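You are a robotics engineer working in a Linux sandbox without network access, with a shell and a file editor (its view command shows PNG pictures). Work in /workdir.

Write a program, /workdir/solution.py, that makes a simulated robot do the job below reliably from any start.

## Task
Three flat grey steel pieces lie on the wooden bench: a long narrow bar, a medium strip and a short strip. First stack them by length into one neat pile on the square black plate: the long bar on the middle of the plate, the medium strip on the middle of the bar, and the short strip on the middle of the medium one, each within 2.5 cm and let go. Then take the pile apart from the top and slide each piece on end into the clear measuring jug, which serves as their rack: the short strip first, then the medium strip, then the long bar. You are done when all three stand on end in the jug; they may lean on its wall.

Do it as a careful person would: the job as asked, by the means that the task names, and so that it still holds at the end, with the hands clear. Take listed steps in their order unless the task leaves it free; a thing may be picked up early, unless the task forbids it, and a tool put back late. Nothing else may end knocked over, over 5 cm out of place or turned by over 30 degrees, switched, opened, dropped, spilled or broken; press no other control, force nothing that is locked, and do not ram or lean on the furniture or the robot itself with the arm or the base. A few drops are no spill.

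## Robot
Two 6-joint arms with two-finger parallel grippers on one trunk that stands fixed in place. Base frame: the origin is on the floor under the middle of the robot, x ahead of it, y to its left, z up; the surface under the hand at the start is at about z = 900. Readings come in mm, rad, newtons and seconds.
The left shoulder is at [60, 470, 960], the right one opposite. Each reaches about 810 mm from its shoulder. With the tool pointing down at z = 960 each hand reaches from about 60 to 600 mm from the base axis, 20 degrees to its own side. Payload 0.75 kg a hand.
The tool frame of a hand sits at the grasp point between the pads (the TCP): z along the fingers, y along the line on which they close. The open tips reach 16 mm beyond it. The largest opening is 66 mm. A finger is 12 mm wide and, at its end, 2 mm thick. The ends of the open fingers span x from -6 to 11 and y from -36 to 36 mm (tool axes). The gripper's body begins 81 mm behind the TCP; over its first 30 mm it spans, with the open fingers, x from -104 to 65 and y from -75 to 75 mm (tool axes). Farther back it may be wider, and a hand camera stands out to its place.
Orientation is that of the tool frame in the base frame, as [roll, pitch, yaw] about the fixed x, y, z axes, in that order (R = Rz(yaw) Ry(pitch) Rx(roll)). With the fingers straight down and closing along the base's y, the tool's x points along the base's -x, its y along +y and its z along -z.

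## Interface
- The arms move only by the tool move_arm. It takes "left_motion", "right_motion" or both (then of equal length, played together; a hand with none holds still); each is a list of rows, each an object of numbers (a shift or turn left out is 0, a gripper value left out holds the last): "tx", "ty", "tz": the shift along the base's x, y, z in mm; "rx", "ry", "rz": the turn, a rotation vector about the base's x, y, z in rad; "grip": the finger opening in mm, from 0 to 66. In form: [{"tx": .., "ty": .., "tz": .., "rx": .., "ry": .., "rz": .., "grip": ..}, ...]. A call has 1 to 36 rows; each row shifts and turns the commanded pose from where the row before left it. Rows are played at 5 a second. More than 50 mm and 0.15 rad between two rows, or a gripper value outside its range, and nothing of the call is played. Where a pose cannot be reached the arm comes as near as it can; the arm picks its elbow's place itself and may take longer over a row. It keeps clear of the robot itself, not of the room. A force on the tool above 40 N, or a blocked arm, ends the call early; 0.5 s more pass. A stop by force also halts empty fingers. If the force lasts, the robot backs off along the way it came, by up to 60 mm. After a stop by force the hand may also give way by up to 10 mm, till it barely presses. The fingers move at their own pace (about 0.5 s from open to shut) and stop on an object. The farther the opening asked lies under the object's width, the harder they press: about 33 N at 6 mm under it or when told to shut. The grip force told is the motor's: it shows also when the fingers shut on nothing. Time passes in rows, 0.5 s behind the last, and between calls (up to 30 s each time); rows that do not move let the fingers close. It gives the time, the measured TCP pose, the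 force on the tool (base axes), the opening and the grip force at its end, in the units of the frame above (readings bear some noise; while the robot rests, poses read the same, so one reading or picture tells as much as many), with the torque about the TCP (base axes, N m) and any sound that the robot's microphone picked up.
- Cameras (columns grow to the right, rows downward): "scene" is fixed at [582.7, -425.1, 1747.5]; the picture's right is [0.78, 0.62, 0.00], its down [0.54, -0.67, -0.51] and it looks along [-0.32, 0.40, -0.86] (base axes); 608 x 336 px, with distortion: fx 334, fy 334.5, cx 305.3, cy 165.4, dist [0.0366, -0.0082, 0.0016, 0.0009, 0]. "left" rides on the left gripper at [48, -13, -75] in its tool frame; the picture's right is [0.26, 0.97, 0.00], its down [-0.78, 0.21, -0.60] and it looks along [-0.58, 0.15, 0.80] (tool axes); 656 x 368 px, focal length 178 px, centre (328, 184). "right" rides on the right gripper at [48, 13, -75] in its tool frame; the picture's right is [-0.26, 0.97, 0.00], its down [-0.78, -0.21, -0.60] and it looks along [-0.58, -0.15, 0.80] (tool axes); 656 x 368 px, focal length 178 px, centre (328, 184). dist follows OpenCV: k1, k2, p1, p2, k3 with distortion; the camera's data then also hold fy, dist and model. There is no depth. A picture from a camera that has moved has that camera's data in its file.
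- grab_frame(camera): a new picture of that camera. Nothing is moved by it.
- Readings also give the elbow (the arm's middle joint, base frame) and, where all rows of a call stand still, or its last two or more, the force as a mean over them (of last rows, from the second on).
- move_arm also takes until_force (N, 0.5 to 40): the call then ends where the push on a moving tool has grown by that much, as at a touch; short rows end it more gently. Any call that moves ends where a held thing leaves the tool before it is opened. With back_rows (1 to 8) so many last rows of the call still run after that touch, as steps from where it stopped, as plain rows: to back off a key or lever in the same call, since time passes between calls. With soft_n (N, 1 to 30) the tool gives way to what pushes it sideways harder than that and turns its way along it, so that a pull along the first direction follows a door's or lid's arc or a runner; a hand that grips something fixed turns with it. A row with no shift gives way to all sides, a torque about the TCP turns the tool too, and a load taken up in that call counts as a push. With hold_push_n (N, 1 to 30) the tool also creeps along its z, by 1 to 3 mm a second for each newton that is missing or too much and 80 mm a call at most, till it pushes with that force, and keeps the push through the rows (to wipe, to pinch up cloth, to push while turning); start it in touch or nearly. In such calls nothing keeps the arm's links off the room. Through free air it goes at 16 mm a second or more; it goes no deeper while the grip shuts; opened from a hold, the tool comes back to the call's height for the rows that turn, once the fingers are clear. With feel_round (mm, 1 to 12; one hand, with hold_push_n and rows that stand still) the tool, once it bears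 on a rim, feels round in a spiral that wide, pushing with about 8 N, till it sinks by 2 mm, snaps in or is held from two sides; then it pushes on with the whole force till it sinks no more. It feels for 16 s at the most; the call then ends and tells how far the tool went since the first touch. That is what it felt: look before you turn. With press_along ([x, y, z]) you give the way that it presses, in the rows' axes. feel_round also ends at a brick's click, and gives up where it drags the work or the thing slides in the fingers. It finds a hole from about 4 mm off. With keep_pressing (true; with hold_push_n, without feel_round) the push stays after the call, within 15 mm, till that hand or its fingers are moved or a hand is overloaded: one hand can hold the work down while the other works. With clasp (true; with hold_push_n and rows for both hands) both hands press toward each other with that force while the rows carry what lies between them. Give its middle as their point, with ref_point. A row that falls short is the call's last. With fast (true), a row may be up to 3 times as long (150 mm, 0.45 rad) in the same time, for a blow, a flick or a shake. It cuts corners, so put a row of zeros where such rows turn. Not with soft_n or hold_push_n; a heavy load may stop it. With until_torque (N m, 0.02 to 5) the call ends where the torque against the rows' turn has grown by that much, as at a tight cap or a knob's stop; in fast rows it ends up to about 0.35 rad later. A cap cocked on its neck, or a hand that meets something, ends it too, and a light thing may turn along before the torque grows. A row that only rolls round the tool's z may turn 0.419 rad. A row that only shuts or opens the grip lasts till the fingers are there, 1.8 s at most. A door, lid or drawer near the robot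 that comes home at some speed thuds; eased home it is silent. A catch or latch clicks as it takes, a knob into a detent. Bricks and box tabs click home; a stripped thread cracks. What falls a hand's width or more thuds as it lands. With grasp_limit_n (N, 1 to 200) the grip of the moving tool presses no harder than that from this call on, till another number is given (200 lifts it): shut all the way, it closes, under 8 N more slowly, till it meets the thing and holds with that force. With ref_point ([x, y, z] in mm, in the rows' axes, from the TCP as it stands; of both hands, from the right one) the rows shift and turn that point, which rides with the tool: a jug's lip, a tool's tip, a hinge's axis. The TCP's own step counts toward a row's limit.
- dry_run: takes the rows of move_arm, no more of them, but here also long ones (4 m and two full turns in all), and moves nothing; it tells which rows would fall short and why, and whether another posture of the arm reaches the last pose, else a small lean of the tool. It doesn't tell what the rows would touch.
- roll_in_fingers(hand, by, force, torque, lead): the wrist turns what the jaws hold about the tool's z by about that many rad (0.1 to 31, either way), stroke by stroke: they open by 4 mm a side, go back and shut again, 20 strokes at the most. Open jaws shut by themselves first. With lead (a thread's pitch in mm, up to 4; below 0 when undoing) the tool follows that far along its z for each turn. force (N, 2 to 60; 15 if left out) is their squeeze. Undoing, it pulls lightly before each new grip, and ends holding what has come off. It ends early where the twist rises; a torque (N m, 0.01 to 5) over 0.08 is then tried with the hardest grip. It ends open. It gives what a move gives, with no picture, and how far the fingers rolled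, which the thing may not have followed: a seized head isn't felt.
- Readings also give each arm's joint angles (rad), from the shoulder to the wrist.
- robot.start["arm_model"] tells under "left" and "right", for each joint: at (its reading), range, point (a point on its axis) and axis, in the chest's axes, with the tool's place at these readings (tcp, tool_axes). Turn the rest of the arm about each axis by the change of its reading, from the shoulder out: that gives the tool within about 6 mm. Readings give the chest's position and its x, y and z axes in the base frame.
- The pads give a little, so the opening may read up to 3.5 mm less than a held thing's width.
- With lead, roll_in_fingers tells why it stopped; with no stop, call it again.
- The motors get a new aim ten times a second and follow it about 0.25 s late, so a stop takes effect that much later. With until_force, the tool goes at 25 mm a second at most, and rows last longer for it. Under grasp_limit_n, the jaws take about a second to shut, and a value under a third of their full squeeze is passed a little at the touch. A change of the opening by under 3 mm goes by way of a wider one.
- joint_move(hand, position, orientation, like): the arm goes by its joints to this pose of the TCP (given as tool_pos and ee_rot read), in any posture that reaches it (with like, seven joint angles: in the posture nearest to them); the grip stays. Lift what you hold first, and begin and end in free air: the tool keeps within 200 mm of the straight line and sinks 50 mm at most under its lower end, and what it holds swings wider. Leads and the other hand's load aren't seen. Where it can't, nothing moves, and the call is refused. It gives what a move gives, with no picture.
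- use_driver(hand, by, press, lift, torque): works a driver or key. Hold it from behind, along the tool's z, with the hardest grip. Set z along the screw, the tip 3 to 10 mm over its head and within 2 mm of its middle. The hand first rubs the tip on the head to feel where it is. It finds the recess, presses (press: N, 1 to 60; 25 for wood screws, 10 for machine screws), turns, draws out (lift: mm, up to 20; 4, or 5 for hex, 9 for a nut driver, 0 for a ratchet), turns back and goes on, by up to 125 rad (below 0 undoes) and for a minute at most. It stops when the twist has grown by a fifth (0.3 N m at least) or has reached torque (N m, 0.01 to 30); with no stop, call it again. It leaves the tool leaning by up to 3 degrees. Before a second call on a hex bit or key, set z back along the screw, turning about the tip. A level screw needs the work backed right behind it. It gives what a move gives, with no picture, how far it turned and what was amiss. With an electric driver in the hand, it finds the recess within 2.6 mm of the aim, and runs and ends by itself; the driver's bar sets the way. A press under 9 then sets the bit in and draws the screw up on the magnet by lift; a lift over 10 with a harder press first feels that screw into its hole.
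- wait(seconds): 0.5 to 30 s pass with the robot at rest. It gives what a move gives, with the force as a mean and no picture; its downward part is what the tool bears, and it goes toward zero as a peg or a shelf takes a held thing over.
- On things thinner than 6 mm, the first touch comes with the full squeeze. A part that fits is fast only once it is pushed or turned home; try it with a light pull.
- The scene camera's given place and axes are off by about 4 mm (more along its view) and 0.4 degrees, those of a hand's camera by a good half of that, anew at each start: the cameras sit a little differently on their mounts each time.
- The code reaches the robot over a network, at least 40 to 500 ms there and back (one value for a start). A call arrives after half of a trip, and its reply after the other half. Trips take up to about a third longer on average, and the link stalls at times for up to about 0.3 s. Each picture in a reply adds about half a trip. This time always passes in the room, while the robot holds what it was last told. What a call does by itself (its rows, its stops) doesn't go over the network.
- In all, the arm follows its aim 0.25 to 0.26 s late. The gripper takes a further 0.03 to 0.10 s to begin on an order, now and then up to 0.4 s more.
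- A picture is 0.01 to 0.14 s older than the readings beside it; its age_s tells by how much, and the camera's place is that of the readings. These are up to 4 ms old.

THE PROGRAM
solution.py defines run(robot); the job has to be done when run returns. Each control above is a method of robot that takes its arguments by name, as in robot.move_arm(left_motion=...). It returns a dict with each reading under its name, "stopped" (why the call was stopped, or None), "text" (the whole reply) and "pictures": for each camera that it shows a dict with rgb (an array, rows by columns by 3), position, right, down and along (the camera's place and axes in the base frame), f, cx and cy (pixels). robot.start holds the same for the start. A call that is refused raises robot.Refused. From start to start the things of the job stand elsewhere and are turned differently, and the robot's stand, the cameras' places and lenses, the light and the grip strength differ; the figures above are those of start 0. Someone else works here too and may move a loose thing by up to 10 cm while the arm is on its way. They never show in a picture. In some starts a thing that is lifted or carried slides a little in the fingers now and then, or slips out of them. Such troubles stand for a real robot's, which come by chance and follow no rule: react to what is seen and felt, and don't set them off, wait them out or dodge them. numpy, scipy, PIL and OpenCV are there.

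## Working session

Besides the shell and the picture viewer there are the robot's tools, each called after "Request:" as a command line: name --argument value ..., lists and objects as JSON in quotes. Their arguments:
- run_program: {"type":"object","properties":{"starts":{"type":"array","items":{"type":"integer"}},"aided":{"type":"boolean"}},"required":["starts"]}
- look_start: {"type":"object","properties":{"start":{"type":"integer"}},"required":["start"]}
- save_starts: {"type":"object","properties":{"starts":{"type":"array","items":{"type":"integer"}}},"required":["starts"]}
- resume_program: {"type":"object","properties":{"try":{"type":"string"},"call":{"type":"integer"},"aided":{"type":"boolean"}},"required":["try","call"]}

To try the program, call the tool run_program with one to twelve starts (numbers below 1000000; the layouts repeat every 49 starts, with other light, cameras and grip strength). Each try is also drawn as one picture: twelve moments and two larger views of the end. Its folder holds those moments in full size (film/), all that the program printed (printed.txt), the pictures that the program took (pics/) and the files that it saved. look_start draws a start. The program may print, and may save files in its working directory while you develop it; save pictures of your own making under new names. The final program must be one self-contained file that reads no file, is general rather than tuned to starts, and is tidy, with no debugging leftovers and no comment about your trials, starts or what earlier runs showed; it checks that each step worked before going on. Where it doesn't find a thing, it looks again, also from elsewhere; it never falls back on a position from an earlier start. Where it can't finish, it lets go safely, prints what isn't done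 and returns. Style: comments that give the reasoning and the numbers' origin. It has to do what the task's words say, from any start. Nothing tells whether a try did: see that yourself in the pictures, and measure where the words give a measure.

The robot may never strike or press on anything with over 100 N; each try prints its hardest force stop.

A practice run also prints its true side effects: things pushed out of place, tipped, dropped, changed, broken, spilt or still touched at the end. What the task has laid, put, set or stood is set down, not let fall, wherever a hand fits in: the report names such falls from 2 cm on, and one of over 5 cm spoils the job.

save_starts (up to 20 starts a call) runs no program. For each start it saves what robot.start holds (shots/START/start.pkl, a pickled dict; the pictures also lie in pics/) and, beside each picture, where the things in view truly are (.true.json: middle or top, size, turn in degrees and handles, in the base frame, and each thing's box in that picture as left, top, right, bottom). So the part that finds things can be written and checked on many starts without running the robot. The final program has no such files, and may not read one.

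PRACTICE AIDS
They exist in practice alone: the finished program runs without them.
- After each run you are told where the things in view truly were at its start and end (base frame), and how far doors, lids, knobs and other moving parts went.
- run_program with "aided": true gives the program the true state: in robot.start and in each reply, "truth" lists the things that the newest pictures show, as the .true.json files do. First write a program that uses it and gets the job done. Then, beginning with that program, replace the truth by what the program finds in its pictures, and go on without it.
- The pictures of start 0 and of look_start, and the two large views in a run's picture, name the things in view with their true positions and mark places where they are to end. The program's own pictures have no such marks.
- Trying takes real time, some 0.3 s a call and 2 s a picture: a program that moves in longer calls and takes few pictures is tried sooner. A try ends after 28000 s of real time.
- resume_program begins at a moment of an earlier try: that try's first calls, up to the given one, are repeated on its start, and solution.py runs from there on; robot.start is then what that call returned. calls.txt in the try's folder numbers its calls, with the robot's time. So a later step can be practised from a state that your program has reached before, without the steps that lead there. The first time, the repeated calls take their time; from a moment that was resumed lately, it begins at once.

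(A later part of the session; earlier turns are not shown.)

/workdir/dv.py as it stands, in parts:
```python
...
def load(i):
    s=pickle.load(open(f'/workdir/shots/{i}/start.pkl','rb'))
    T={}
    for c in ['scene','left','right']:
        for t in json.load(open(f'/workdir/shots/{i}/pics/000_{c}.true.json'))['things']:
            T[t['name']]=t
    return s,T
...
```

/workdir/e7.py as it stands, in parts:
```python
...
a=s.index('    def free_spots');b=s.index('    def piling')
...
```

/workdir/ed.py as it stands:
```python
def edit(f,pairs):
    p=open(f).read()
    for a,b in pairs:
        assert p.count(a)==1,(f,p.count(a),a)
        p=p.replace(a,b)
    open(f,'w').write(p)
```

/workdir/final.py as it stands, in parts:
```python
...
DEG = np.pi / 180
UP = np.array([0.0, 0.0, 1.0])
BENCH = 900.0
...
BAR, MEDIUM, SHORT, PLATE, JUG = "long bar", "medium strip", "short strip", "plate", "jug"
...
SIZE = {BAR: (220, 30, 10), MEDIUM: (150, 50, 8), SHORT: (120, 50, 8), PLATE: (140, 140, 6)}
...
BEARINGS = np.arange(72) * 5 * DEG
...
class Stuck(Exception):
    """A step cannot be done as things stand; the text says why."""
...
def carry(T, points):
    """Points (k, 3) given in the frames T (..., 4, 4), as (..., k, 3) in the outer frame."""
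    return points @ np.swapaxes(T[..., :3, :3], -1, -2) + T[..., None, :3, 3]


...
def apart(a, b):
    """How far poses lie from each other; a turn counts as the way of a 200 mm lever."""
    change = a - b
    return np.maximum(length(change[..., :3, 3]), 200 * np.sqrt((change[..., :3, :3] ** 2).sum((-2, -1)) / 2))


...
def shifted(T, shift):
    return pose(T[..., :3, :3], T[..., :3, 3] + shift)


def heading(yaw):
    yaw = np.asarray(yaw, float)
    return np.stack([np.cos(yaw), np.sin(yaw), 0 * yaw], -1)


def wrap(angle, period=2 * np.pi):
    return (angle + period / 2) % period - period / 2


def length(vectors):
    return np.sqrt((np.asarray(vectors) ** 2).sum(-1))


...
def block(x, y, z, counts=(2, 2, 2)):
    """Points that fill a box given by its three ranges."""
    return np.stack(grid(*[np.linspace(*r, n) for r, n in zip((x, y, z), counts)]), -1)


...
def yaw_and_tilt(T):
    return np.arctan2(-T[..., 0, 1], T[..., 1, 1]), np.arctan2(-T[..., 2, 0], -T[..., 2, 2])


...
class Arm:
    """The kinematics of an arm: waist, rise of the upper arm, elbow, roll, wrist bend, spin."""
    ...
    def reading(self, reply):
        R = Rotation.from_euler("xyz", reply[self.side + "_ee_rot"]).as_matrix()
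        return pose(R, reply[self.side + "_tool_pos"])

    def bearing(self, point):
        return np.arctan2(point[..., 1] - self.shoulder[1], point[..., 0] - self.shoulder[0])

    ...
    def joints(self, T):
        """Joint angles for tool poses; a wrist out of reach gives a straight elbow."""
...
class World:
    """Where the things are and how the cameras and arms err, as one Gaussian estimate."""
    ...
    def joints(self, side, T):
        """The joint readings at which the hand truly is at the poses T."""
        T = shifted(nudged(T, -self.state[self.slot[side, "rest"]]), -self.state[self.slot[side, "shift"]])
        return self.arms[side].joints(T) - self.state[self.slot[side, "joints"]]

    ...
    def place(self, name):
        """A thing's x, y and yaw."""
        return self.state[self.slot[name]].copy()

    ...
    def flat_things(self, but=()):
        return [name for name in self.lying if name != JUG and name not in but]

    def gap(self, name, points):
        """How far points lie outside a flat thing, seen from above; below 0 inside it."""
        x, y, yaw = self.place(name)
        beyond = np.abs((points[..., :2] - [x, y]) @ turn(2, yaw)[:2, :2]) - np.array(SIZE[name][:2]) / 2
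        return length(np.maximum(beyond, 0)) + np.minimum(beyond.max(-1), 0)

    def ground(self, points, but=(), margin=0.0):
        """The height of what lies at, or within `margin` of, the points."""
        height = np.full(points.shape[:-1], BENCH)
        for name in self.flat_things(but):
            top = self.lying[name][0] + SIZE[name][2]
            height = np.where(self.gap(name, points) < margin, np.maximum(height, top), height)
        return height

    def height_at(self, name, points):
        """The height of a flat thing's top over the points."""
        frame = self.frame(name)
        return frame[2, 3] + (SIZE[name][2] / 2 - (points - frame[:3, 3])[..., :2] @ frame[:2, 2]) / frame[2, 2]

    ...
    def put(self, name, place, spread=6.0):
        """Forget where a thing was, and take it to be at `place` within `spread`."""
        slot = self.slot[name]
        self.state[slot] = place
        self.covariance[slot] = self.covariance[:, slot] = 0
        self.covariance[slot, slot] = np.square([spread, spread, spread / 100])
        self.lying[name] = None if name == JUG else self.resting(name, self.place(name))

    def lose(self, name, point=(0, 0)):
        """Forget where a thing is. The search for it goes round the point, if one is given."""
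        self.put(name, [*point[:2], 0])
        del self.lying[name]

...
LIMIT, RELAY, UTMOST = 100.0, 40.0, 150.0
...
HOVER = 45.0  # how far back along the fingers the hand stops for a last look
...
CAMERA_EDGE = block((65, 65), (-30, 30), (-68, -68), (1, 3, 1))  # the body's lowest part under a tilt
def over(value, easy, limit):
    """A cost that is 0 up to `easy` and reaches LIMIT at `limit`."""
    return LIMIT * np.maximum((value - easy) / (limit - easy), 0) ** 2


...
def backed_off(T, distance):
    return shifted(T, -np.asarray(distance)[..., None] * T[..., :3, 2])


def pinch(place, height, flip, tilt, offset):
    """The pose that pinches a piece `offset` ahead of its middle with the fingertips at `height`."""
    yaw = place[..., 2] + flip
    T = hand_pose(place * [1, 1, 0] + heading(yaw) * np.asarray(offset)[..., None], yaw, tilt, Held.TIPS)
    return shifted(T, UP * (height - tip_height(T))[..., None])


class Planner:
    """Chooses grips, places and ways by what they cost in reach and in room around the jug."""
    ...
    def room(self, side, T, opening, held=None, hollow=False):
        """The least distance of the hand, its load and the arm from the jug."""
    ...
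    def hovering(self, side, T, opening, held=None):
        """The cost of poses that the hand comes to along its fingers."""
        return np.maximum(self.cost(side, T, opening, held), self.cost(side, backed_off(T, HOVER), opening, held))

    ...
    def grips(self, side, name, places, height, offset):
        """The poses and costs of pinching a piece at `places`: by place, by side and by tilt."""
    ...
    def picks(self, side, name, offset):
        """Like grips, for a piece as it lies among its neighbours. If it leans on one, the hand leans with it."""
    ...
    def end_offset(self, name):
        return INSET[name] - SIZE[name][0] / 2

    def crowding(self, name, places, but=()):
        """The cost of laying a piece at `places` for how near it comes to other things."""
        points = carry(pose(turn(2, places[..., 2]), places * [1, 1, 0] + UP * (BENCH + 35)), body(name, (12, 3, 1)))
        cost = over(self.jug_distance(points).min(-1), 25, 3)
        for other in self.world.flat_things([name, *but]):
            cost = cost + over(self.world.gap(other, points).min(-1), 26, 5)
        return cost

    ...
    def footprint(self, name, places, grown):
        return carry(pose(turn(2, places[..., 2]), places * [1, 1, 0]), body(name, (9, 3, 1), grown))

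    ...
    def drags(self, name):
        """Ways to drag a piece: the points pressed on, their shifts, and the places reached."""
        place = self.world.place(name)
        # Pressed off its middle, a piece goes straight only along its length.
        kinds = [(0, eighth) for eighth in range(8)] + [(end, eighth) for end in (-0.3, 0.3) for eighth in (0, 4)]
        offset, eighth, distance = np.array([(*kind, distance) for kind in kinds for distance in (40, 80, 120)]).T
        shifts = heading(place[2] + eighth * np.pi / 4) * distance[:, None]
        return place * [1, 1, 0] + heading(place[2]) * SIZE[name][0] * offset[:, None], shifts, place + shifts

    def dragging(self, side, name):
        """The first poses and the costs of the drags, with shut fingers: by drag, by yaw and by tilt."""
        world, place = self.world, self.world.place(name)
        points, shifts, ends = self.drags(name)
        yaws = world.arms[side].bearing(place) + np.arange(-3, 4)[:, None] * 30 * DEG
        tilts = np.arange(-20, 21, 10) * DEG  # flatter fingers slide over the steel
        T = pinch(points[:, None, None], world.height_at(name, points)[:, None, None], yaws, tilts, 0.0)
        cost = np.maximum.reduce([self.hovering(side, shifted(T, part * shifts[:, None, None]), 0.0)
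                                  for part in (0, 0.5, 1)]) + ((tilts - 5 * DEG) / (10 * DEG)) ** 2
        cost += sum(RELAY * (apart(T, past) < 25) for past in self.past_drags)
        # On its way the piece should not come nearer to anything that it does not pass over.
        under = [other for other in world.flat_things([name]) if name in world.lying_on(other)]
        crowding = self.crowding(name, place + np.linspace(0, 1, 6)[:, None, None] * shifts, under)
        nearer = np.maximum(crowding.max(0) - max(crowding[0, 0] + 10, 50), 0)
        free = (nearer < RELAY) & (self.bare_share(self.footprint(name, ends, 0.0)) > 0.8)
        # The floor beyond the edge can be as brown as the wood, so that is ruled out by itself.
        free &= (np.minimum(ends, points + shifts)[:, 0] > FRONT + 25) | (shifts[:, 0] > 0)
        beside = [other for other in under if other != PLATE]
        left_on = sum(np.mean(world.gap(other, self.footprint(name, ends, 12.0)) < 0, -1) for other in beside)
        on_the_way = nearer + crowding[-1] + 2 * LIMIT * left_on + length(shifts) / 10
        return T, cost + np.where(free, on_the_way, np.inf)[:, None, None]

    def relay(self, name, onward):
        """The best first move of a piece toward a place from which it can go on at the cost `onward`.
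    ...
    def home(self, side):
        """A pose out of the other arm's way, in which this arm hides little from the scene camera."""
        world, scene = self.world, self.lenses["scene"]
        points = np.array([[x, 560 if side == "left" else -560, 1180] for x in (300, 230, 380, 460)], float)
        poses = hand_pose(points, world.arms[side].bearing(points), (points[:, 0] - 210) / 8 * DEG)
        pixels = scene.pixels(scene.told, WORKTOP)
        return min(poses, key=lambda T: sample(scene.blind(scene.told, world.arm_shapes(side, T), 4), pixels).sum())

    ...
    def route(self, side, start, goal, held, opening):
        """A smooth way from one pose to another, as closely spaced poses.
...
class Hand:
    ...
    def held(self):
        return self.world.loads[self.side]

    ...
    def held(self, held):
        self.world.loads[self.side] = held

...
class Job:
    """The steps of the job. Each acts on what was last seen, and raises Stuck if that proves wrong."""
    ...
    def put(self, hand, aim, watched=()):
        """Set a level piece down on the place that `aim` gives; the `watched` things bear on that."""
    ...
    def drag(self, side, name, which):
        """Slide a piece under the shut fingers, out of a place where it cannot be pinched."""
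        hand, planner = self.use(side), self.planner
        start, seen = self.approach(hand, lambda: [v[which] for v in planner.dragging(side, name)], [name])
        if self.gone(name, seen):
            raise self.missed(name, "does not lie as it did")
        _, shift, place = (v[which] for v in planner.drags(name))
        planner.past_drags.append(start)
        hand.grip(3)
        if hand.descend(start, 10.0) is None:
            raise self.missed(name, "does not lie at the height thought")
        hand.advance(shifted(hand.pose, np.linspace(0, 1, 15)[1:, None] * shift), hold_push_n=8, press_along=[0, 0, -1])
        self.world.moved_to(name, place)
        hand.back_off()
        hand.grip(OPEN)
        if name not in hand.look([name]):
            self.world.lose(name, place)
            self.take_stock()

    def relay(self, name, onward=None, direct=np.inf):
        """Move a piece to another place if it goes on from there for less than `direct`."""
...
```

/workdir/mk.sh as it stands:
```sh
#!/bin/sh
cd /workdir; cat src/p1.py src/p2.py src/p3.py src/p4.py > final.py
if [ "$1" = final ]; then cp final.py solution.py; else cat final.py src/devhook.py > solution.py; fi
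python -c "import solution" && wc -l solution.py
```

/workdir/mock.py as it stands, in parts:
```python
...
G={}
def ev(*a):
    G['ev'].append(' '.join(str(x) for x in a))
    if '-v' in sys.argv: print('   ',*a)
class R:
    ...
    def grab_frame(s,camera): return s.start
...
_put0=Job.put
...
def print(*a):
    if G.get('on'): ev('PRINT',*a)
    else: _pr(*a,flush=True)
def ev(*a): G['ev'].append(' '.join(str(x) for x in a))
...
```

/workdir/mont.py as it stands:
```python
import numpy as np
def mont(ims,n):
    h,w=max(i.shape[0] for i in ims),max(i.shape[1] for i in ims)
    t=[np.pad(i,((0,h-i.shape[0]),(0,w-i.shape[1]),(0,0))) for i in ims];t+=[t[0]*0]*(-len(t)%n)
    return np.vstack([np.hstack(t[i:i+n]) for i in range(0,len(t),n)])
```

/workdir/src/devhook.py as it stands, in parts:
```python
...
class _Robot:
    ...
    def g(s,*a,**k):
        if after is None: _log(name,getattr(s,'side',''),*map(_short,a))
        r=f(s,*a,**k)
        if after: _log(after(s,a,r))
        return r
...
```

```bash
cd /workdir && export OMP_NUM_THREADS=1 && grep -n "def handle_bearings" -A10 src/p2.py; grep -n "def put" -A14 src/p2.py; grep -n "def height_at" -A8 src/p2.py;  grep -n "def ground" -A12 src/p2.py; grep -n "def moved_to" -A8 src/p2.py; sed -n 1,200p mock.py
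```

```text
693:    def handle_bearings(self):
694-        """Which bearings the handle may have, as far as the pictures tell."""
695-        return self.handle_votes > self.handle_votes.max() - 5
696-
697-    def whereabouts(self, name):
698-        """The area in which a thing is searched for: around its place if it has one, else the whole bench."""
699-        # Someone may have moved it by 10 cm, and one that has slipped may have toppled farther.
700-        return around(self.place(name), 115 if name in self.lying else 170) if self.place(name).any() else AREA
701-
702-    def relocate(self, picture, name):
703-        """Search the picture for a thing, and return the best score and place."""
299:    def put(self, name, place, spread=6.0):
300-        """Forget where a thing was, and take it to be at `place` within `spread`."""
301-        slot = self.slot[name]
302-        self.state[slot] = place
303-        self.covariance[slot] = self.covariance[:, slot] = 0
304-        self.covariance[slot, slot] = np.square([spread, spread, spread / 100])
305-        self.lying[name] = None if name == JUG else self.resting(name, self.place(name))
306-
307-    def lose(self, name, point=(0, 0)):
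308-        """Forget where a thing is. The search for it goes round the point, if one is given."""
309-        self.put(name, [*point[:2], 0])
310-        del self.lying[name]
311-
312-    def doubt(self, names):
313-        """Allow for these things having been nudged since the last pictures."""
267:    def height_at(self, name, points):
268-        """The height of a flat thing's top over the points."""
269-        frame = self.frame(name)
270-        return frame[2, 3] + (SIZE[name][2] / 2 - (points - frame[:3, 3])[..., :2] @ frame[:2, 2]) / frame[2, 2]
271-
272-    def firm_point(self, name, near):
273-        """The point of a piece nearest to `near` on which fingers can press without tipping it."""
274-        points = carry(self.frame(name), body(name, (37, 17, 1)))
275-        gaps = points[:, 2] - self.ground(points, [name])
259:    def ground(self, points, but=(), margin=0.0):
260-        """The height of what lies at, or within `margin` of, the points."""
261-        height = np.full(points.shape[:-1], BENCH)
262-        for name in self.flat_things(but):
263-            top = self.lying[name][0] + SIZE[name][2]
264-            height = np.where(self.gap(name, points) < margin, np.maximum(height, top), height)
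265-        return height
266-
267-    def height_at(self, name, points):
268-        """The height of a flat thing's top over the points."""
269-        frame = self.frame(name)
270-        return frame[2, 3] + (SIZE[name][2] / 2 - (points - frame[:3, 3])[..., :2] @ frame[:2, 2]) / frame[2, 2]
271-
720:    def moved_to(self, name, place, spread=15.0):
721-        """Take note that a thing lies elsewhere; what lay on it is taken to have gone along."""
722-        old = self.place(name)
723-        riders = self.lying_on(name)
724-        turned = wrap(place[2] - old[2], np.pi / 2 if name == PLATE else np.pi)
725-        for thing in [name] + riders:
726-            self.lying.pop(thing, None)
727-        self.put(name, place, spread)
728-        if name == PLATE:
"""Logic test with a kinematic stand-in: python mock.py first last seed [-q] [-n: no troubles] [-v]"""
import sys,time,traceback,copy
exec(open('final.py').read())
from dv import load
np.set_printoptions(precision=1,suppress=True,linewidth=200)
TN={BAR:'sawn flat bar',MEDIUM:'long butt strip',SHORT:'short butt strip',PLATE:'scaly cover plate',JUG:'water jug'}
def tplace(T,n):
    t=T[TN[n]];c=np.array(t['centre'],float);a=np.radians(t['yaw'])
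    if n==JUG:c=c-14.5*heading(a)
    return np.array([c[0],c[1],a])
G={}
def ev(*a):
    G['ev'].append(' '.join(str(x) for x in a))
    if '-v' in sys.argv: print('   ',*a)
class R:
    Refused=RuntimeError
    def __init__(s,start): s.start=start
    def grab_frame(s,camera): return s.start
def sync(w):
    t=G['t'];w.lying={}
    for n in t.lying: w.put(n,t.place(n),1.)
    w.handle_votes=-20.*(np.abs(wrap(BEARINGS-t.place(JUG)[2]))>6*DEG)
def study(w,pic,wanted):
    sync(w);return {n for n in wanted if n in G['t'].lying}
World.study=study
World.gauge=lambda w,pic,held:held
Hand.picture=lambda s:type('P',(),{})()
Hand.slack=lambda s,a:(np.full(6,1e-9),np.zeros(6))
def free(t,n,pl):
    p=Planner(t,{});pts=carry(pose(turn(2,pl[2]),pl*[1,1,0]+UP*935),body(n,(12,3,1))) if n!=JUG else pl*[1,1,0]+ring(62,935)
    if pts[:,0].min()<290 or pts[:,0].max()>(700 if n!=JUG else 680) or np.abs(pts[:,1]).max()>520: return False
    if n!=JUG and p.jug_distance(pts).min()<5: return False
    return all(t.gap(o,pts).min()>4 for o in t.flat_things([n]))
def disturb():
    t,rng=G['t'],G['rng']
    for _ in range(50):
        n=rng.choice([n for n in t.lying if n==JUG or ((t.lying[n][0]==BENCH or '-w' in sys.argv) and not t.lying_on(n)) or n==PLATE and '-w' in sys.argv])
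        if n==PLATE and t.lying_on(n):
            pl=t.place(n)+np.r_[heading(rng.uniform(0,7))[:2]*rng.uniform(40,100),rng.uniform(-.3,.3)];u=copy.deepcopy(t);u.moved_to(n,pl);riders=t.lying_on(n);v=copy.deepcopy(u)
            for m in riders+[n]: del v.lying[m]
            if all(free(v,m,u.place(m)) for m in riders+[n]): t.moved_to(n,pl);ev('MOVED pile',pl);return
            continue
        pl=t.place(n)+np.r_[heading(rng.uniform(0,7))[:2]*rng.uniform(40,100),rng.uniform(-.4,.4)]
        if free(t,n,pl): t.put(n,pl,1.);ev('MOVED',n,pl);return
def call(s,rows,driven=0.,**o):
    w,t,rng=s.world,G['t'],G['rng'];G['calls']+=1
    if 'grip' in rows[0]:
        g=rows[0]['grip'];s.width=g
        if g==0:
            if not s.held:
                tips=carry(s.pose,Held.TIPS[None])[0]
                n=[n for n in t.flat_things([PLATE]) if t.gap(n,tips)<0][-1];del t.lying[n];s.width=SIZE[n][1]
            else: s.width=SIZE[s.held.name][1]
        return None
    T=w.readings[s.side];p=Planner(t,{})
    for r in rows:
        T0=T;T=nudged(T,np.array([r.get(k,0) for k in('tx','ty','tz','rx','ry','rz')]))
        ins=length((carry(T,Held.TIPS[None])[0]-t.frame(JUG)[:3,3])[:2])<50;room=p.room(s.side,T,s.width,s.held,ins)
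        wh=lambda:'/'.join([f.name for f in traceback.extract_stack() if f.filename=='<string>'][3:-2])
        if s.held:
            k=wh().split('/');k='/'.join([x for x in k if x in('pick','put','stand_up','slide_in','lay_down','back_off','travel','inspect','sink')]);prop=k=='stand_up' and p.floor_room(T,None)<SIZE[s.held.name][0]-INSET[s.held.name]-20
            ex=s.arm.burden(T,WEIGHT[s.held.name]*(PROPPED if prop else 1))-LIFTS;up=(s.arm.joints(T)-s.arm.joints(T0))[1]*1000
            if ex>0:
                e=G['ex'].setdefault(s.held.name[:3]+':'+k,[0,0]);e[0]=max(e[0],ex);e[1]+=max(up,0)*(ex>.15)
        if room<G['room']: G['room']=float(room);G['rw']=wh()+' z%.0f w%.0f t%.0f'%(T[2,3],s.width,yaw_and_tilt(T)[1]/DEG)
        if G['calls']>12 and p.strain(s.side,T)>G['strain']: G['strain']=float(p.strain(s.side,T));G['sw']=wh()
    w.readings[s.side]=T;s.aim=s.angles
    if s.held and len(rows)>2 and rng.random()<G['slip'] and p.floor_room(T,None)>10:
        n=s.held.name;c=(T@s.held.frame)[:3,3];s.held=None;w.lose(n,c);s.width=0
        if length((c-t.place(JUG))[:2])<45: ev('SLIP into jug',n)
        else:
            for k in range(200):
                pl=np.r_[c[:2]+rng.normal(size=2)*(20+k/3),rng.uniform(0,3.2)]
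                if free(t,n,pl) or (k<3 and t.gap(PLATE,pl)<-20): break
            t.put(n,pl,1.);ev('SLIP',n,pl)
        raise Stuck(f"the {n} has slipped out of the fingers")
Hand.call=call
def lower(s,way,probe,beyond,push=3.5):
    s.advance([way(10.)]);s.advance([way(0.)]);return 0.
Hand.lower=lower
_tr=Hand.travel
def travel(s,goal):
    if G['moves'] and G['rng'].random()<.06 and apart(s.pose,goal)>100: G['moves']-=1;disturb()
    _tr(s,goal)
Hand.travel=travel
World.feel=lambda *a:None
_lg=Job.let_go
def let_go(s,h):
    f=h.pose@h.held.frame;G['t'].put(h.held.name,[f[0,3],f[1,3],np.arctan2(f[1,0],f[0,0])],1.);_lg(s,h)
Job.let_go=let_go
_sh=Job.drag
def drag(s,side,n,which):
    ev('drag',side,n,which)
    def p2(m,pl): G['t'].moved_to(m,pl);World.moved_to(s.world,m,pl)
    s.world.moved_to=p2
    try:_sh(s,side,n,which)
    finally: del s.world.moved_to
Job.drag=drag
_pk=Job.pick
def pick(s,side,n,off,onward=0.):
    ev('pick',side[0],n[:3],'end' if off else 'mid',s.world.place(n)*[1,1,1/DEG],'%.0f'%s.planner.picks(side,n,off)[1].min());G['picks']+=1;_pk(s,side,n,off,onward)
Job.pick=pick
_put0=Job.put
def jput(job,hand,aim,watched=()):
    n=hand.held.name;r=G['rng'];t=G['t']
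    if '-j' in sys.argv and watched and n not in G['j']:
        G['j'].add(n)
        for _ in range(99):
            a=aim();side=r.choice([-1,1])*(r.uniform(20,85) if n==BAR else r.uniform(9,48) if n==MEDIUM else r.uniform(12,58));along=r.normal()*28;yaw=r.normal()*(8 if r.random()<.7 else 45)*DEG
            p=a+heading(a[2])*along+heading(a[2]+np.pi/2)*side+UP*yaw
            if job.planner.jug_distance(job.planner.footprint(n,p,0.)+UP*915).min()>0: break
        hand.held=None;job.world.lose(n,p);hand.width=0;t.put(n,p,1.);ev('JUMBLE',n,p*[1,1,1/DEG],'side %.0f'%side,t.lying[n]*[1,1/DEG,1/DEG])
        raise Stuck(f"the {n} has slipped out of the fingers")
    return _put0(job,hand,aim,watched)
Job.put=jput
if '-j' in sys.argv: Job.rack_next=lambda s:True
_pr=print
def print(*a):
    if G.get('on'): ev('PRINT',*a)
    else: _pr(*a,flush=True)
def ev(*a): G['ev'].append(' '.join(str(x) for x in a))
if __name__=='__main__':
  a,b,seed=map(int,sys.argv[1:4]);step=2 if '-2' in sys.argv else 1
  for i in range(a,b+1,step):
    s,T=load(i);t=World({h:Arm(h,s) for h in('left','right')})
    for n in (PLATE,JUG)+PIECES: t.put(n,tplace(T,n),1.)
    t.handle_votes=-20.*(np.abs(wrap(BEARINGS-t.place(JUG)[2]))>6*DEG)
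    q='-n' not in sys.argv;G.update(j=set(),sw='',rw='',ex={},t=t,rng=np.random.default_rng(seed*100+i),ev=[],calls=0,room=99.,strain=0.,picks=0,slip=.02*q,moves=2*q,on=True);t0=time.time()
    try: run(R(s))
    except Exception: ev(traceback.format_exc())
    G['on']=False;ok=any('Done' in e for e in G['ev'])
    other=[e for e in G['ev'] if 'PRINT' in e and not any(k in e for k in('Done','slipped','has moved from'))]
    if not ok or other or G['room']<-8 or G['strain']>100 or G['picks']>10 or '-v' in sys.argv: print(i,'ok' if ok else 'FAIL','picks',G['picks'],'calls',G['calls'],'room %.0f %s strain %.0f %s'%(G['room'],G['rw']*(G['room']<3),G['strain'],G['sw']*(G['strain']>100)),'%.0fs'%(time.time()-t0),'drag'*any('drag' in e for e in G['ev']),*[o[20:] for o in other[:2]])
    if G['ex'] and '-x' in sys.argv: print(i,'picks',G['picks'],*['%s %.1f/%.0f'%(k,*v) for k,v in G['ex'].items()])
    if not ok or '-v' in sys.argv:
        for e in ([e for e in G['ev'] if 'JUMBLE' in e][-1:]+G['ev'][-2:] if '-j' in sys.argv and '-v' not in sys.argv else G['ev'][-(60 if '-v' in sys.argv else 14):]): print('     ',e[-600:])
```

```bash
cd /workdir && export OMP_NUM_THREADS=1 && cat > t48.py <<'E'
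import sys
exec(open('final.py').read())
from dv import load
np.set_printoptions(precision=0,suppress=True,linewidth=200)
s,T=load(24)
w=World({h:Arm(h,s) for h in('left','right')});w.readings={h:a.reading(s) for h,a in w.arms.items()}
for n,p in ((PLATE,(390,-14,0)),(JUG,(381,156,164*DEG)),(BAR,(392,-13,0)),(MEDIUM,(395,-14,0)),(SHORT,(366,238,0))): w.put(n,np.array(p,float),1.)
w.handle_votes=-20.*(np.abs(wrap(BEARINGS-164*DEG))>8*DEG)
P=Planner(w,{});P.bare=np.ones((80,121),bool)
side='left';name=SHORT;place=w.place(name)
print('picks',P.picks(side,name,0.)[1].min(),P.picks(side,name,P.end_offset(name))[1].min())
print('drags',P.dragging(side,name)[1].min((-2,-1)).reshape(-1,3).T)
yaws=w.arms[side].bearing(place)+np.arange(-10,11)[:,None]*15*DEG
tilts=np.arange(-40,51,10)*DEG
for off,e,z in ((0,2,908),(0,1,908),(0,3,908),(.3,0,908),(.4,0,908),(.3,2,908),(-.3,2,908),(-.3,4,908),(-.4,0,908),(-.6,0,900),(.6,4,900)):
  for d in (40,80):
    pt=place*[1,1,0]+heading(0.)*120*off;sh=heading(e*np.pi/4)*d
    T=pinch(pt,z,yaws,tilts,0.)
    c=np.maximum.reduce([P.hovering(side,shifted(T,k*sh),0.) for k in(0,.5,1)])
    print(off,e,d,'by tilt',np.minimum(c.min(0),999),'yaw',(c.argmin(0)-10)*15)
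for sh in ((40,0),(80,0),(120,0),(0,20),(0,40),(-40,0)):
    print(sh,[P.grips(side,name,place+[*sh,0],BENCH,o)[1].min().round() for o in (0.,-40.)])
E
python t48.py
```

```text
picks 255.82701553254438 237.07701553254438
drags [[284. 191. 191. 191. 276.  inf  inf  inf 278.  inf 278. 286.]
 [287. 195. 195.  inf  inf  inf  inf  inf 280.  inf 280.  inf]
 [204. 199. 199.  inf  inf  inf  inf  inf 204.  inf 204.  inf]]
0 2 40 by tilt [  0.  29. 142. 325. 414. 350. 185.  91.  51.   1.] yaw [135 135 135 135  90 -90 -45 -75 -45 -45]
0 2 80 by tilt [  0.  29. 142. 325. 414. 350. 185.  91.  51.   1.] yaw [135 135 135 135  90 -90 -45 -75 -45 -45]
0 1 40 by tilt [  0.  29. 142. 325. 414. 367. 185.  91.  51.   1.] yaw [135 135 135 135  90 -90 -45 -75 -45 -45]
0 1 80 by tilt [  0.  29. 142. 325. 414. 367. 185.  91.  51.   1.] yaw [135 135 135 135  90 -90 -45 -75 -45 -45]
0 3 40 by tilt [  0.  29. 142. 325. 414. 350. 185.  91.  51.   1.] yaw [135 135 135 135  90 -90 -45 -75 -45 -45]
0 3 80 by tilt [  0.  29. 142. 325. 414. 350. 185.  91.  51.   1.] yaw [135 135 135 135  90 -90 -45 -75 -45 -45]
0.3 0 40 by tilt [  0.  24. 127. 296. 422. 367. 185.  91.  50.   1.] yaw [105 105 105 105  60 -75 -75 -90 -75 -60]
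0.3 0 80 by tilt [  0.  24. 127. 296. 419. 367. 185.  91.  50.   1.] yaw [105 105 105 105  60 -75 -75 -90 -75 -60]
0.4 0 40 by tilt [  0.  12. 100. 259. 402. 311. 185.  91.  44.   0.] yaw [ 90 105 105 105  60 -30 -90 -90 -75 -60]
0.4 0 80 by tilt [  0.  12. 100. 259. 396. 311. 185.  91.  44.   0.] yaw [105 105 105 105  60 -30 -90 -90 -75 -60]
0.3 2 40 by tilt [  0.  24. 127. 296. 419. 316. 185.  91.  50.   1.] yaw [105 105 105 105  60 -15 -75 -90 -75 -60]
0.3 2 80 by tilt [  0.  24. 127. 296. 419. 316. 185.  91.  50.   1.] yaw [105 105 105 105  60 -15 -75 -90 -75 -60]
-0.3 2 40 by tilt [  0.   8.  66. 188. 324. 215. 158.  91.  21.   0.] yaw [ 120  150  150  105 -150   30  -75  -75  -30  -30]
-0.3 2 80 by tilt [  0.   8.  66. 188. 324. 215. 158.  91.  21.   0.] yaw [ 120  150  150  105 -150   30  -75  -75  -30  -30]
-0.3 4 40 by tilt [  0.  11.  96. 223. 324. 243. 158.  91.  27.   0.] yaw [ 120  135  135 -150 -150   30  -75  -75  -30  -45]
-0.3 4 80 by tilt [  0.  11.  66. 203. 324. 243. 158.  91.  21.   0.] yaw [ 120  135  150  150 -150   30  -75  -75  -30  -60]
-0.4 0 40 by tilt [  0.  22. 123. 291. 500. 367. 185.  91.  49.   0.] yaw [135 135 135 135 135 -45 -45 -75 -45 -45]
-0.4 0 80 by tilt [  0.  51. 186. 390. 554. 408. 195.  91.  51.   3.] yaw [135 135 135 135 105 -75 -60 -75 -75 -45]
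-0.6 0 40 by tilt [  0.  12.  97. 225. 359. 255. 219. 145.  64.   0.] yaw [ 120  135  150 -150  105   30   30  -90  -30  -45]
-0.6 0 80 by tilt [  0.  32. 147. 326. 529. 495. 278. 159. 104.   2.] yaw [135 135 135 120 120 -75 -90 -90 -75 -45]
0.6 4 40 by tilt [  0.  25. 129. 293. 475. 440. 278. 159. 103.   1.] yaw [105 105 105 105  60 -30 -90 -90 -60 -60]
0.6 4 80 by tilt [  0.  48. 180. 382. 544. 495. 278. 159. 104.   7.] yaw [135 135 135 135 105 -90 -90 -90 -75 -45]
(40, 0) [np.float64(243.0), np.float64(158.0)]
(80, 0) [np.float64(84.0), np.float64(125.0)]
(120, 0) [np.float64(16.0), np.float64(84.0)]
(0, 20) [np.float64(241.0), np.float64(125.0)]
(0, 40) [np.float64(89.0), np.float64(60.0)]
(-40, 0) [np.float64(236.0), np.float64(86.0)]
```

```bash
cd /workdir && cat src/scen.py | head -60; grep -n "resume\|arm_model" src/devhook.py | head; grep -n "def floor_room" -A12 src/p3.py; grep -n "CAMERA_EDGE" src/*.py; tail -30 src/devhook.py | cut -c1-200
```

```text
# ---- practice scenarios (not part of the final file): pieces are let go askew over the pile
_S=dict(left={BAR:N_BAR,MEDIUM:N_MED,SHORT:N_SHO},up={SHORT:N_UP,MEDIUM:N_UP,BAR:0},pending=None,rng=None)
def _rng(job):
    if _S['rng'] is None: _S['rng']=np.random.default_rng(int(abs(job.robot.start['left_tool_pos'][0])*10)+SEED)
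    return _S['rng']
def _drop(job,hand,why):
    n=hand.held.name;c=(hand.pose@hand.held.frame)[:3,3];hand.held=None
    hand.grip(OPEN);hand.call([{},{}]);hand.slide(25*UP);hand.grip(0);job.world.lose(n,c);_S['pending']=n
    _S['k']=_S.get('k',0)+1
    raise Stuck(f"TEST {_S['k']} {n} {why}")
_put0=Job.put
def _put(job,hand,aim,watched=()):
    n=hand.held.name;r=_rng(job)
    if watched and _S['left'][n]>0:
        _S['left'][n]-=1;w=job.world
        for _ in range(40):
            a=aim();side=r.choice([-1,1])*(r.uniform(55,85) if n==BAR else r.uniform(9,42) if n==MEDIUM else r.uniform(12,50));along=r.normal()*28;yaw=r.normal()*(10 if r.random()<.7 else 45)*DEG
            if n==SHORT and not _S['left'][n]: side,along,yaw=r.normal(size=3)*[2,8,2*DEG]
            p=a+heading(a[2])*along+heading(a[2]+np.pi/2)*side+UP*yaw
            P=np.array([w.lying_frame(n,q,np.array([job.planner.pile_height(n)+12,0,0])) for q in(p,p+UP*np.pi)])@np.linalg.inv(hand.held.frame)
            c=job.planner.hovering(hand.side,P,OPEN,hand.held)
            if c.min()<60:
                g=P[c.argmin()];hand.travel(backed_off(g,35));hand.slide(35*g[:3,2]);_drop(job,hand,f'side {side:.0f} along {along:.0f} yaw {yaw/DEG:.0f}')
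    return _put0(job,hand,aim,watched)
Job.put=_put
_up0=Job.stand_up
def _up(job,hand,swing):
    n=hand.held.name;r=_rng(job)
    if job.pile_was_built and _S['up'][n]>0:
        _S['up'][n]-=1;arc=job.planner.lift(hand.side,n,hand.pose,swing)[:r.integers(3,7)];side=r.uniform(-60,60)
        hand.play(arc);T=shifted(hand.pose,hand.pose[:3,1]*side)
        if job.planner.cost(hand.side,T,OPEN)>30: side=-side
        hand.slide(hand.pose[:3,1]*side);hand.held=hand.held.swung(yaw_and_tilt(hand.pose)[1]-1.1);_drop(job,hand,f'from the arc {len(arc)} side {side:.0f}')
    return _up0(job,hand,swing)
Job.stand_up=_up
_ts0=Job.take_stock
def _ts(job):
    n,_S['pending']=_S['pending'],None;w=job.world
    n=n or next((m for m in PIECES if m not in w.lying and m not in job.racked and w.place(m).any()),None)
    if n and COLLECT:
        job.use(None);_log('PROBE',n);job.overview([]);_L['looks'][-1]['probe']=n
        for k,(side,view) in zip(range(3),job.planner.lookouts(n)):
            job.use(side).travel(view);job.hands[side].look([]);_L['looks'][-1]['probe']=n
        if job.inspect(side,w.place(n),[],[]) is not None: _L['looks'][-1]['probe']=n
        off=(w.place(PLATE)-_tplace(PLATE))*[1,1,0]
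        for m in [m for m in w.flat_things([PLATE,n])]+[n]:
            if m==n or length((w.place(m)-_tplace(m)-off)[:2])>5: w.put(m,_tplace(m)+off,3.)
        _log('SEEDED',_errs(w));return
    _ts0(job);_log('STOCK',_errs(w))
Job.take_stock=_ts
_rn0=Job.rack_next
def _rn(job): return len(job.racked)>=RACK or _rn0(job)
Job.rack_next=_rn
406:    def floor_room(self, T, held):
407-        """How high the fingertips and their load are over the flat things."""
408-        load = [carry(held.frame, body(held.name, (3, 2, 1)))] if held else []
409-        points = carry(T, np.concatenate([FINGERTIP[2:4], *load]))
410-        return (points[..., 2] - self.world.ground(points, margin=45)).min(-1)
411-
412-    @staticmethod
413-    def astray(T, held):
414-        """The cost of leaving the bench's middle, for the robot's mast or for the clutter at the back."""
415-        if not held:
416-            return over(length(T[..., :2, 3]), 240, 130)
417-        points = carry(T @ held.frame, body(held.name, (3, 1, 1)))
418-        return over(points[..., 1, 0], 320, 120) + over(points[..., 0].max(-1), 660, 860)
src/p3.py:26:CAMERA_EDGE = block((65, 65), (-30, 30), (-68, -68), (1, 3, 1))  # the body's lowest part under a tilt
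src/p3.py:131:        lowest = carry(T[near], CAMERA_EDGE)
    f=getattr(cls,name)
    def g(s,*a,**k):
        if after is None: _log(name,getattr(s,'side',''),*map(_short,a))
        r=f(s,*a,**k)
        if after: _log(after(s,a,r))
        return r
    setattr(cls,name,g)
for _n in('pick','put','stand_up','lay_down','slide_in','check_rack','drag','take_stock','let_go','free_hands'): _wrap(Job,_n)
def _true(s):
    t=s.held and _L['T'].get(_TN[s.held.name]);return f" held err {(s.pose@s.held.frame)[:3,3]-t['centre']} tilt {t['tilt']} z {t['foot_top_z']}" if t else ''
_wrap(Hand,'travel',lambda s,a,r:f"  travel {s.side} {_short(a[0])} off {(s.pose-a[0])[:3,3]} room {s.planner.room(s.side,s.pose,s.width,s.held):.0f} el {s.angles[2]/DEG:.0f}"+_true(s))
_wrap(Hand,'lower',lambda s,a,r:f"  lower -> {r if r is None else round(r,1)} off {(s.pose-a[0](0.))[:3,3]} el {s.angles[2]/DEG:.0f}"+_true(s))
_wrap(Hand,'grip',lambda s,a,r:f"  grip {a} -> {s.width}"+_true(s))
_wrap(Planner,'relay',lambda s,a,r:f"  relay? {a[0]} {[_short(x) for x in r[:4]]}")
_wrap(World,'search_heap',lambda s,a,r:f"  heap {a[0]} {r[0]:.2f}/{len(s.album)}"+(f" {r[1]*[1,1,1/DEG]} {r[2]*[1,1/DEG,1/DEG]}" if r[0]>-99 else ''))
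_wrap(World,'untangle',lambda s,a,r:f"  untangle {r} {_errs(s)}")
_wrap(Job,'choose_racking',lambda s,a,r:f"racking {r[0]} {r[1]/DEG:.0f}")
_run=run
def run(robot):
    import builtins
    global print
    def print(*a): builtins.print(f"[{_L['clock']:.0f}]",*a);_log('PRINT',*a)
    t0=_tm.process_time()
    try: _run(_Robot(robot))
    except Exception: print(_tb.format_exc())
    finally:
        if _L['T']: builtins.print('END',*[(n[:3],_L['T'][_TN[n]]['tilt'],_L['T'][_TN[n]]['foot_top_z'][0],int(length((np.array(_L['T'][_TN[n]]['centre'])-_tplace(JUG))[:2]))) for n in PIECES])
        builtins.print('calls',len(_L['calls']),'looks',len(_L['looks']),'cpu %.0f'%(_tm.process_time()-t0))
        open('log.txt','w').write('\n'.join(_L['lines'])+'\n')
        _pk.dump(dict(start={k:v for k,v in robot.start.items()},calls=_L['calls'],looks=_L['looks']),open('log.pkl','wb'))
```

```bash
cd /workdir && export OMP_NUM_THREADS=1 && python - <<'E'
from ed import edit
edit('src/p3.py',[
("""CAMERA_EDGE = block((65, 65), (-30, 30), (-68, -68), (1, 3, 1))  # the body's lowest part under a tilt
""","""# The edges of the camera and of the housing, which are the body's lowest parts under a tilt.
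LOW_EDGES = np.array([[x, y, z] for x, z in ((65, -68), (-104, -81)) for y in (-30, 0, 30)], float)
RUN_UP = 18.0  # how far behind a piece's end slanting fingers come down so as to miss its top
"""),
("carry(T[near], CAMERA_EDGE)","carry(T[near], LOW_EDGES)"),
('''        """Ways to drag a piece: the points pressed on, their shifts, and the places reached."""
        place = self.world.place(name)
        # Pressed off its middle, a piece goes straight only along its length.
        kinds = [(0, eighth) for eighth in range(8)] + [(end, eighth) for end in (-0.3, 0.3) for eighth in (0, 4)]
        offset, eighth, distance = np.array([(*kind, distance) for kind in kinds for distance in (40, 80, 120)]).T
        shifts = heading(place[2] + eighth * np.pi / 4) * distance[:, None]
        return place * [1, 1, 0] + heading(place[2]) * SIZE[name][0] * offset[:, None], shifts, place + shifts
''','''        """Ways to drag a piece by its top or push it by its end: the fingers' starts and shifts, and its places."""
        place, end = self.world.place(name), SIZE[name][0] / 2
        # Touched off its middle, a piece goes straight only along its length.
        kinds = [(0, eighth) for eighth in range(8)] + [(-end - RUN_UP, 0), (end + RUN_UP, 4)]
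        kinds += [(share * end, eighth) for share in (-0.6, 0.6) for eighth in (0, 4)]
        offset, eighth, distance = np.array([(*kind, distance) for kind in kinds for distance in (40, 80, 120)]).T
        way, moved = heading(place[2] + eighth * np.pi / 4), distance - RUN_UP * (np.abs(offset) > end)
        return (place * [1, 1, 0] + heading(place[2]) * offset[:, None], way * distance[:, None],
                place + way * moved[:, None])
'''),
('''        yaws = world.arms[side].bearing(place) + np.arange(-3, 4)[:, None] * 30 * DEG
        tilts = np.arange(-20, 21, 10) * DEG  # flatter fingers slide over the steel
        T = pinch(points[:, None, None], world.height_at(name, points)[:, None, None], yaws, tilts, 0.0)
        cost = np.maximum.reduce([self.hovering(side, shifted(T, part * shifts[:, None, None]), 0.0)
                                  for part in (0, 0.5, 1)]) + ((tilts - 5 * DEG) / (10 * DEG)) ** 2
        cost += sum(RELAY * (apart(T, past) < 25) for past in self.past_drags)
''','''        pushed = world.gap(name, points) > 0
        spins, tilts = np.arange(-5, 6)[:, None] * 30 * DEG, np.array([-35, -20, -10, 0, 10, 20, 35, 45]) * DEG
        T = pinch(points[:, None, None], np.where(pushed, BENCH, world.height_at(name, points))[:, None, None],
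                  world.arms[side].bearing(place) + spins, tilts, 0.0)
        # Fingers that slant by over 20 degrees get in under the jug's rim, but they slide over steel, so they push.
        useful = np.broadcast_to((np.abs(tilts) > 21 * DEG) == pushed[:, None, None], T.shape[:3])
        cost = np.full(useful.shape, np.inf)
        cost[useful] = np.maximum.reduce([self.hovering(side, shifted(T, part * shifts[:, None, None])[useful], 0.0)
                                          for part in np.linspace(0, 1, 4)])
        cost += ((tilts - 5 * DEG) / (10 * DEG)) ** 2 + over(np.abs(spins) / DEG, 90, 240)
        cost += sum(RELAY * (apart(T, past) < 25) for past in self.past_drags)
'''),
('''        beside = [other for other in under if other != PLATE]
''','''        free &= ~pushed | (world.ground(points, [name], RUN_UP) == BENCH) & (not under)
        beside = [other for other in under if other != PLATE]
'''),
("on_the_way = nearer + crowding[-1] + 2 * LIMIT * left_on + length(shifts) / 10","on_the_way = nearer + crowding[-1] + 2 * LIMIT * left_on + length(shifts) / 10 + RELAY * pushed"),
])
edit('src/p4.py',[('"""Slide a piece under the shut fingers, out of a place where it cannot be pinched."""','"""Slide a piece with the shut fingers, out of a place where it cannot be pinched."""')])
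E
./mk.sh && awk 'length>120' final.py; cat > t49.py <<'E'
import sys,time
exec(open(sys.argv[1]).read())
from dv import load
np.set_printoptions(precision=0,suppress=True,linewidth=200)
s,T=load(24)
w=World({h:Arm(h,s) for h in('left','right')});w.readings={h:a.reading(s) for h,a in w.arms.items()}
for n,p in ((PLATE,(390,-14,0)),(JUG,(381,156,164*DEG)),(BAR,(392,-13,0)),(MEDIUM,(395,-14,0)),(SHORT,(366,238,0))): w.put(n,np.array(p,float),1.)
w.handle_votes=-20.*(np.abs(wrap(BEARINGS-164*DEG))>12*DEG)
P=Planner(w,{});P.bare=np.ones((80,121),bool)
t=time.time();r=P.relay(SHORT,None);print(r[:4],time.time()-t)
T,c=P.dragging(r[1],SHORT);print(c.min((-2,-1)).reshape(-1,3).T);k=c[r[3]].argmin();g=T[r[3]].reshape(-1,4,4)[k];print(g[:3,3],np.array(yaw_and_tilt(g))/DEG,w.joints(r[1],g)/DEG)
way=P.route(r[1],P.home(r[1]),backed_off(g,HOVER),None,66.);print(P.room(r[1],way,66.).min())
E
python t49.py final.py
```

```text
2451 solution.py
(np.float64(160.87526644222177), 'left', 'drag', np.int64(26)) 2.3383944034576416
[[278. 182. 182. 182. 276.  inf  inf  inf 157. 151. 280.  inf 229. 284.]
 [281. 186. 186.  inf  inf  inf  inf  inf 166.  inf 290.  inf 231.  inf]
 [205. 190. 190.  inf  inf  inf  inf  inf  87.  inf 194.  inf 155.  inf]]
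[289. 249. 914.] [ 83. -35.] [-24.  84. 123. -46.  50. -77.]
Traceback (most recent call last):
  File "/workdir/t49.py", line 12, in <module>
    way=P.route(r[1],P.home(r[1]),backed_off(g,HOVER),None,66.);print(P.room(r[1],way,66.).min())
                     ~~~~~~^^^^^^
  File "<string>", line 1483, in home
KeyError: 'scene'
```

```bash
cd /workdir && export OMP_NUM_THREADS=1 && python - <<'E'
s=open('mock.py').read()
s=s.replace("""if '-j' in sys.argv: Job.rack_next""","""def kput(job,hand,aim,watched=()):
    n=hand.held.name;r=G['rng'];t=G['t']
    if watched and not G['j'] and (n==SHORT or r.random()<.35):
        G['j'].add(n);P=Planner(t,{})
        for _ in range(3000):
            b=r.uniform(0,7);p=t.place(JUG)*[1,1,0]+heading(b)*(53+SIZE[n][1]/2+r.uniform(0,14))+heading(b+np.pi/2)*r.normal()*20+UP*(b+np.pi/2)
            pts=P.footprint(n,p,0.)+UP*908
            if pts[:,0].min()>295 and pts[:,0].max()<640 and all(t.gap(o,pts).min()>4 for o in t.flat_things([n])):
                hand.held=None;job.world.lose(n,p);hand.width=0;t.put(n,p,1.);ev('JUMBLE',n,p*[1,1,1/DEG],'jug',t.place(JUG)*[1,1,1/DEG],'plate',t.place(PLATE))
                raise Stuck(f"the {n} has slipped out of the fingers")
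    return _put0(job,hand,aim,watched)
if '-k' in sys.argv: Job.put=kput
if '-j' in sys.argv: Job.rack_next""")
s=s.replace("exec(open('final.py').read())","exec(open('bak/c15a/final.py' if '-o' in sys.argv else 'final.py').read())")
open('mock.py','w').write(s)
E
(timeout 330 python mock.py 0 23 5 -n -j -k > dev/k_new.txt 2>&1 &) ; (timeout 330 python mock.py 0 23 5 -n -j -k -o > dev/k_old.txt 2>&1 &) ; echo started
```

```text
started
```

Request:
run_program --starts '[612]' --aided true

```text
start 612: the program ran to its end; ended at 524 s after 359 calls; force stops 0; side effects: none; picture: runs/057_start612/film.png
truly, at the start (base frame, mm): sawn flat bar middle [349.0, -127.0, 905.0], turned 180.0 degrees; scaly cover plate middle [390.0, -14.0, 903.0], turned 180.0 degrees; long butt strip middle [367.0, -278.0, 904.0], turned 180.0 degrees; short butt strip middle [476.0, 342.0, 904.0], turned 180.0 degrees; jug top [381.0, 156.0, 904.0], turned 164.0 degrees; water jug middle [367.0, 160.0, 972.0], turned 164.0 degrees
truly, at the end (base frame, mm): sawn flat bar middle [399.0, 140.0, 1001.0], turned -47.0 degrees; scaly cover plate middle [390.0, -14.0, 903.0], turned -180.0 degrees; long butt strip middle [394.0, 146.0, 971.0], turned -46.0 degrees; short butt strip middle [406.0, 133.0, 962.0], turned -46.0 degrees; vice jaw middle [255.0, 670.0, 970.0], slid to -0.0 (shut 0.0, open 80.0); vice screw bar middle [180.0, 670.0, 946.0], turned to -0.0 degrees (shut 0.0, open 200.0)
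truly, parts that move: vice jaw slides from 0 (shut) to 80 (open) mm: -0 at the start, -0 to -0 on the way, -0 at the end; vice screw bar turns from 0 (shut) to 200 (open) degrees: -0 at the start, -0 to -0 on the way, -0 at the end; right fitting bench drawer slides from 0 (shut) to 415 (open) mm: 0 at the start, 0 to 0 on the way, 0 at the end
[521] Done: the pile was built, and all three pieces stand in the jug.
END ('lon', 120, 904.0, 18) ('med', 120, 904.0, 11) ('sho', 109, 904.0, 28)
calls 359 looks 44 cpu 15
```

```bash
cd /workdir && python - <<'E'
import pickle,json,numpy as np
s=pickle.load(open('runs/057_start612/log.pkl','rb'))['start']
am=json.dumps(s['arm_model'],default=lambda a:np.asarray(a).tolist())
open('solution.py','a').write(f'''
_run2=run
def run(robot):
    import json
    st=robot.start
    st.setdefault('arm_model',json.loads({am!r}))
    pics={{}}
    for c in ('scene','left','right'): pics[c]=robot.grab_frame(camera=c)['pictures'][c]
    st['pictures']=pics
    _run2(robot)
''')
E
python -c "import solution"; grep -c . dev/k_new.txt dev/k_old.txt; grep -E "^[0-9]" dev/k_new.txt | cut -c1-170; echo; grep -E "^[0-9]" dev/k_old.txt | cut -c1-120
```

```text
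dev/k_new.txt:34
dev/k_old.txt:26
3 FAIL picks 7 calls 50 room 35  strain 1  20s  the left hand cannot get to its place. the left hand cannot get to its place.
5 FAIL picks 4 calls 121 room -5 relay/stand_up z995 w50 t27 strain 282 relay/stand_up 21s drag the left hand cannot get to its place. the left hand cannot get to its pla
10 FAIL picks 2 calls 71 room 57  strain 0  22s drag the left hand cannot get to its place. the left hand cannot get to its place.
12 FAIL picks 3 calls 89 room 50  strain 1  19s drag the left hand cannot get to its place. the left hand cannot get to its place.
16 FAIL picks 8 calls 68 room 58  strain 0  16s  the left hand cannot get to its place. the left hand cannot get to its place.
17 FAIL picks 2 calls 68 room 55  strain 0  28s drag the left hand cannot get to its place. the left hand cannot get to its place.
18 FAIL picks 3 calls 91 room 50  strain 0  18s drag the left hand cannot get to its place. the left hand cannot get to its place.
19 ok picks 5 calls 130 room -11 relay/stand_up z1047 w30 t45 strain 0  6s 
22 FAIL picks 3 calls 89 room 27  strain 3  19s drag the left hand cannot get to its place. the left hand cannot get to its place.

3 FAIL picks 7 calls 50 room 35  strain 1  19s  the left hand cannot get to its place. the left hand cannot get to its p
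5 ok picks 5 calls 141 room -5 relay/stand_up z995 w50 t27 strain 282 relay/stand_up 8s drag
12 FAIL picks 9 calls 89 room 50  strain 1  16s  the left hand cannot get to its place. the left hand cannot get to its 
16 FAIL picks 8 calls 68 room 58  strain 0  14s  the left hand cannot get to its place. the left hand cannot get to its 
17 FAIL picks 8 calls 68 room 55  strain 0  26s  the left hand cannot get to its place. the left hand cannot get to its 
18 FAIL picks 3 calls 91 room 50  strain 0  16s drag the left hand cannot get to its place. the left hand cannot get to 
19 ok picks 5 calls 130 room -11 relay/stand_up z1047 w30 t45 strain 0  5s 
22 FAIL picks 3 calls 89 room 27  strain 3  16s drag the left hand cannot get to its place. the left hand cannot get to 
```

Request:
resume_program --try "056_start612" --call 145 --aided true

```text
start 612: the program ran to its end; ended at 2007 s after 797 calls; force stops 0; side effects: none; picture: runs/058_start612/film.png
truly, at the start (base frame, mm): sawn flat bar middle [349.0, -127.0, 905.0], turned 180.0 degrees; scaly cover plate middle [390.0, -14.0, 903.0], turned 180.0 degrees; long butt strip middle [367.0, -278.0, 904.0], turned 180.0 degrees; short butt strip middle [476.0, 342.0, 904.0], turned 180.0 degrees; jug top [381.0, 156.0, 904.0], turned 164.0 degrees; water jug middle [367.0, 160.0, 972.0], turned 164.0 degrees
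truly, at the end (base frame, mm): sawn flat bar middle [392.0, -13.0, 911.0], turned 180.0 degrees; scaly cover plate middle [390.0, -14.0, 903.0], turned 180.0 degrees; long butt strip middle [395.0, -14.0, 920.0], turned 180.0 degrees; short butt strip middle [366.0, 238.0, 904.0], turned 179.0 degrees; jug top [381.0, 156.0, 904.0], turned 164.0 degrees; vice jaw middle [255.0, 670.0, 970.0], slid to -0.0 (shut 0.0, open 80.0); vice screw bar middle [180.0, 670.0, 946.0], turned to -0.0 degrees (shut 0.0, open 200.0)
truly, parts that move: vice jaw slides from 0 (shut) to 80 (open) mm: -0 at the start, -0 to -0 on the way, -0 at the end; vice screw bar turns from 0 (shut) to 200 (open) degrees: -0 at the start, -0 to -0 on the way, -0 at the end; left fitting bench drawer slides from 0 (shut) to 415 (open) mm: 0 at the start, 0 to 0 on the way, 0 at the end; right fitting bench drawer slides from 0 (shut) to 415 (open) mm: 0 at the start, 0 to 0 on the way, 0 at the end
[599] Trying again: not found: long bar.
[899] Trying again: not found: long bar.
[1170] Trying again: not found: long bar.
[1428] Trying again: not found: long bar.
[1760] Trying again: not found: long bar.
[1995] Given up: not found: long bar. Not done: building the pile, standing the short strip in the jug, standing the medium strip in the jug, standing the long bar in the jug.
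END ('lon', 0, 906.0, 169) ('med', 0, 916.0, 170) ('sho', 0, 900.0, 83)
calls 794 looks 152 cpu 382
```

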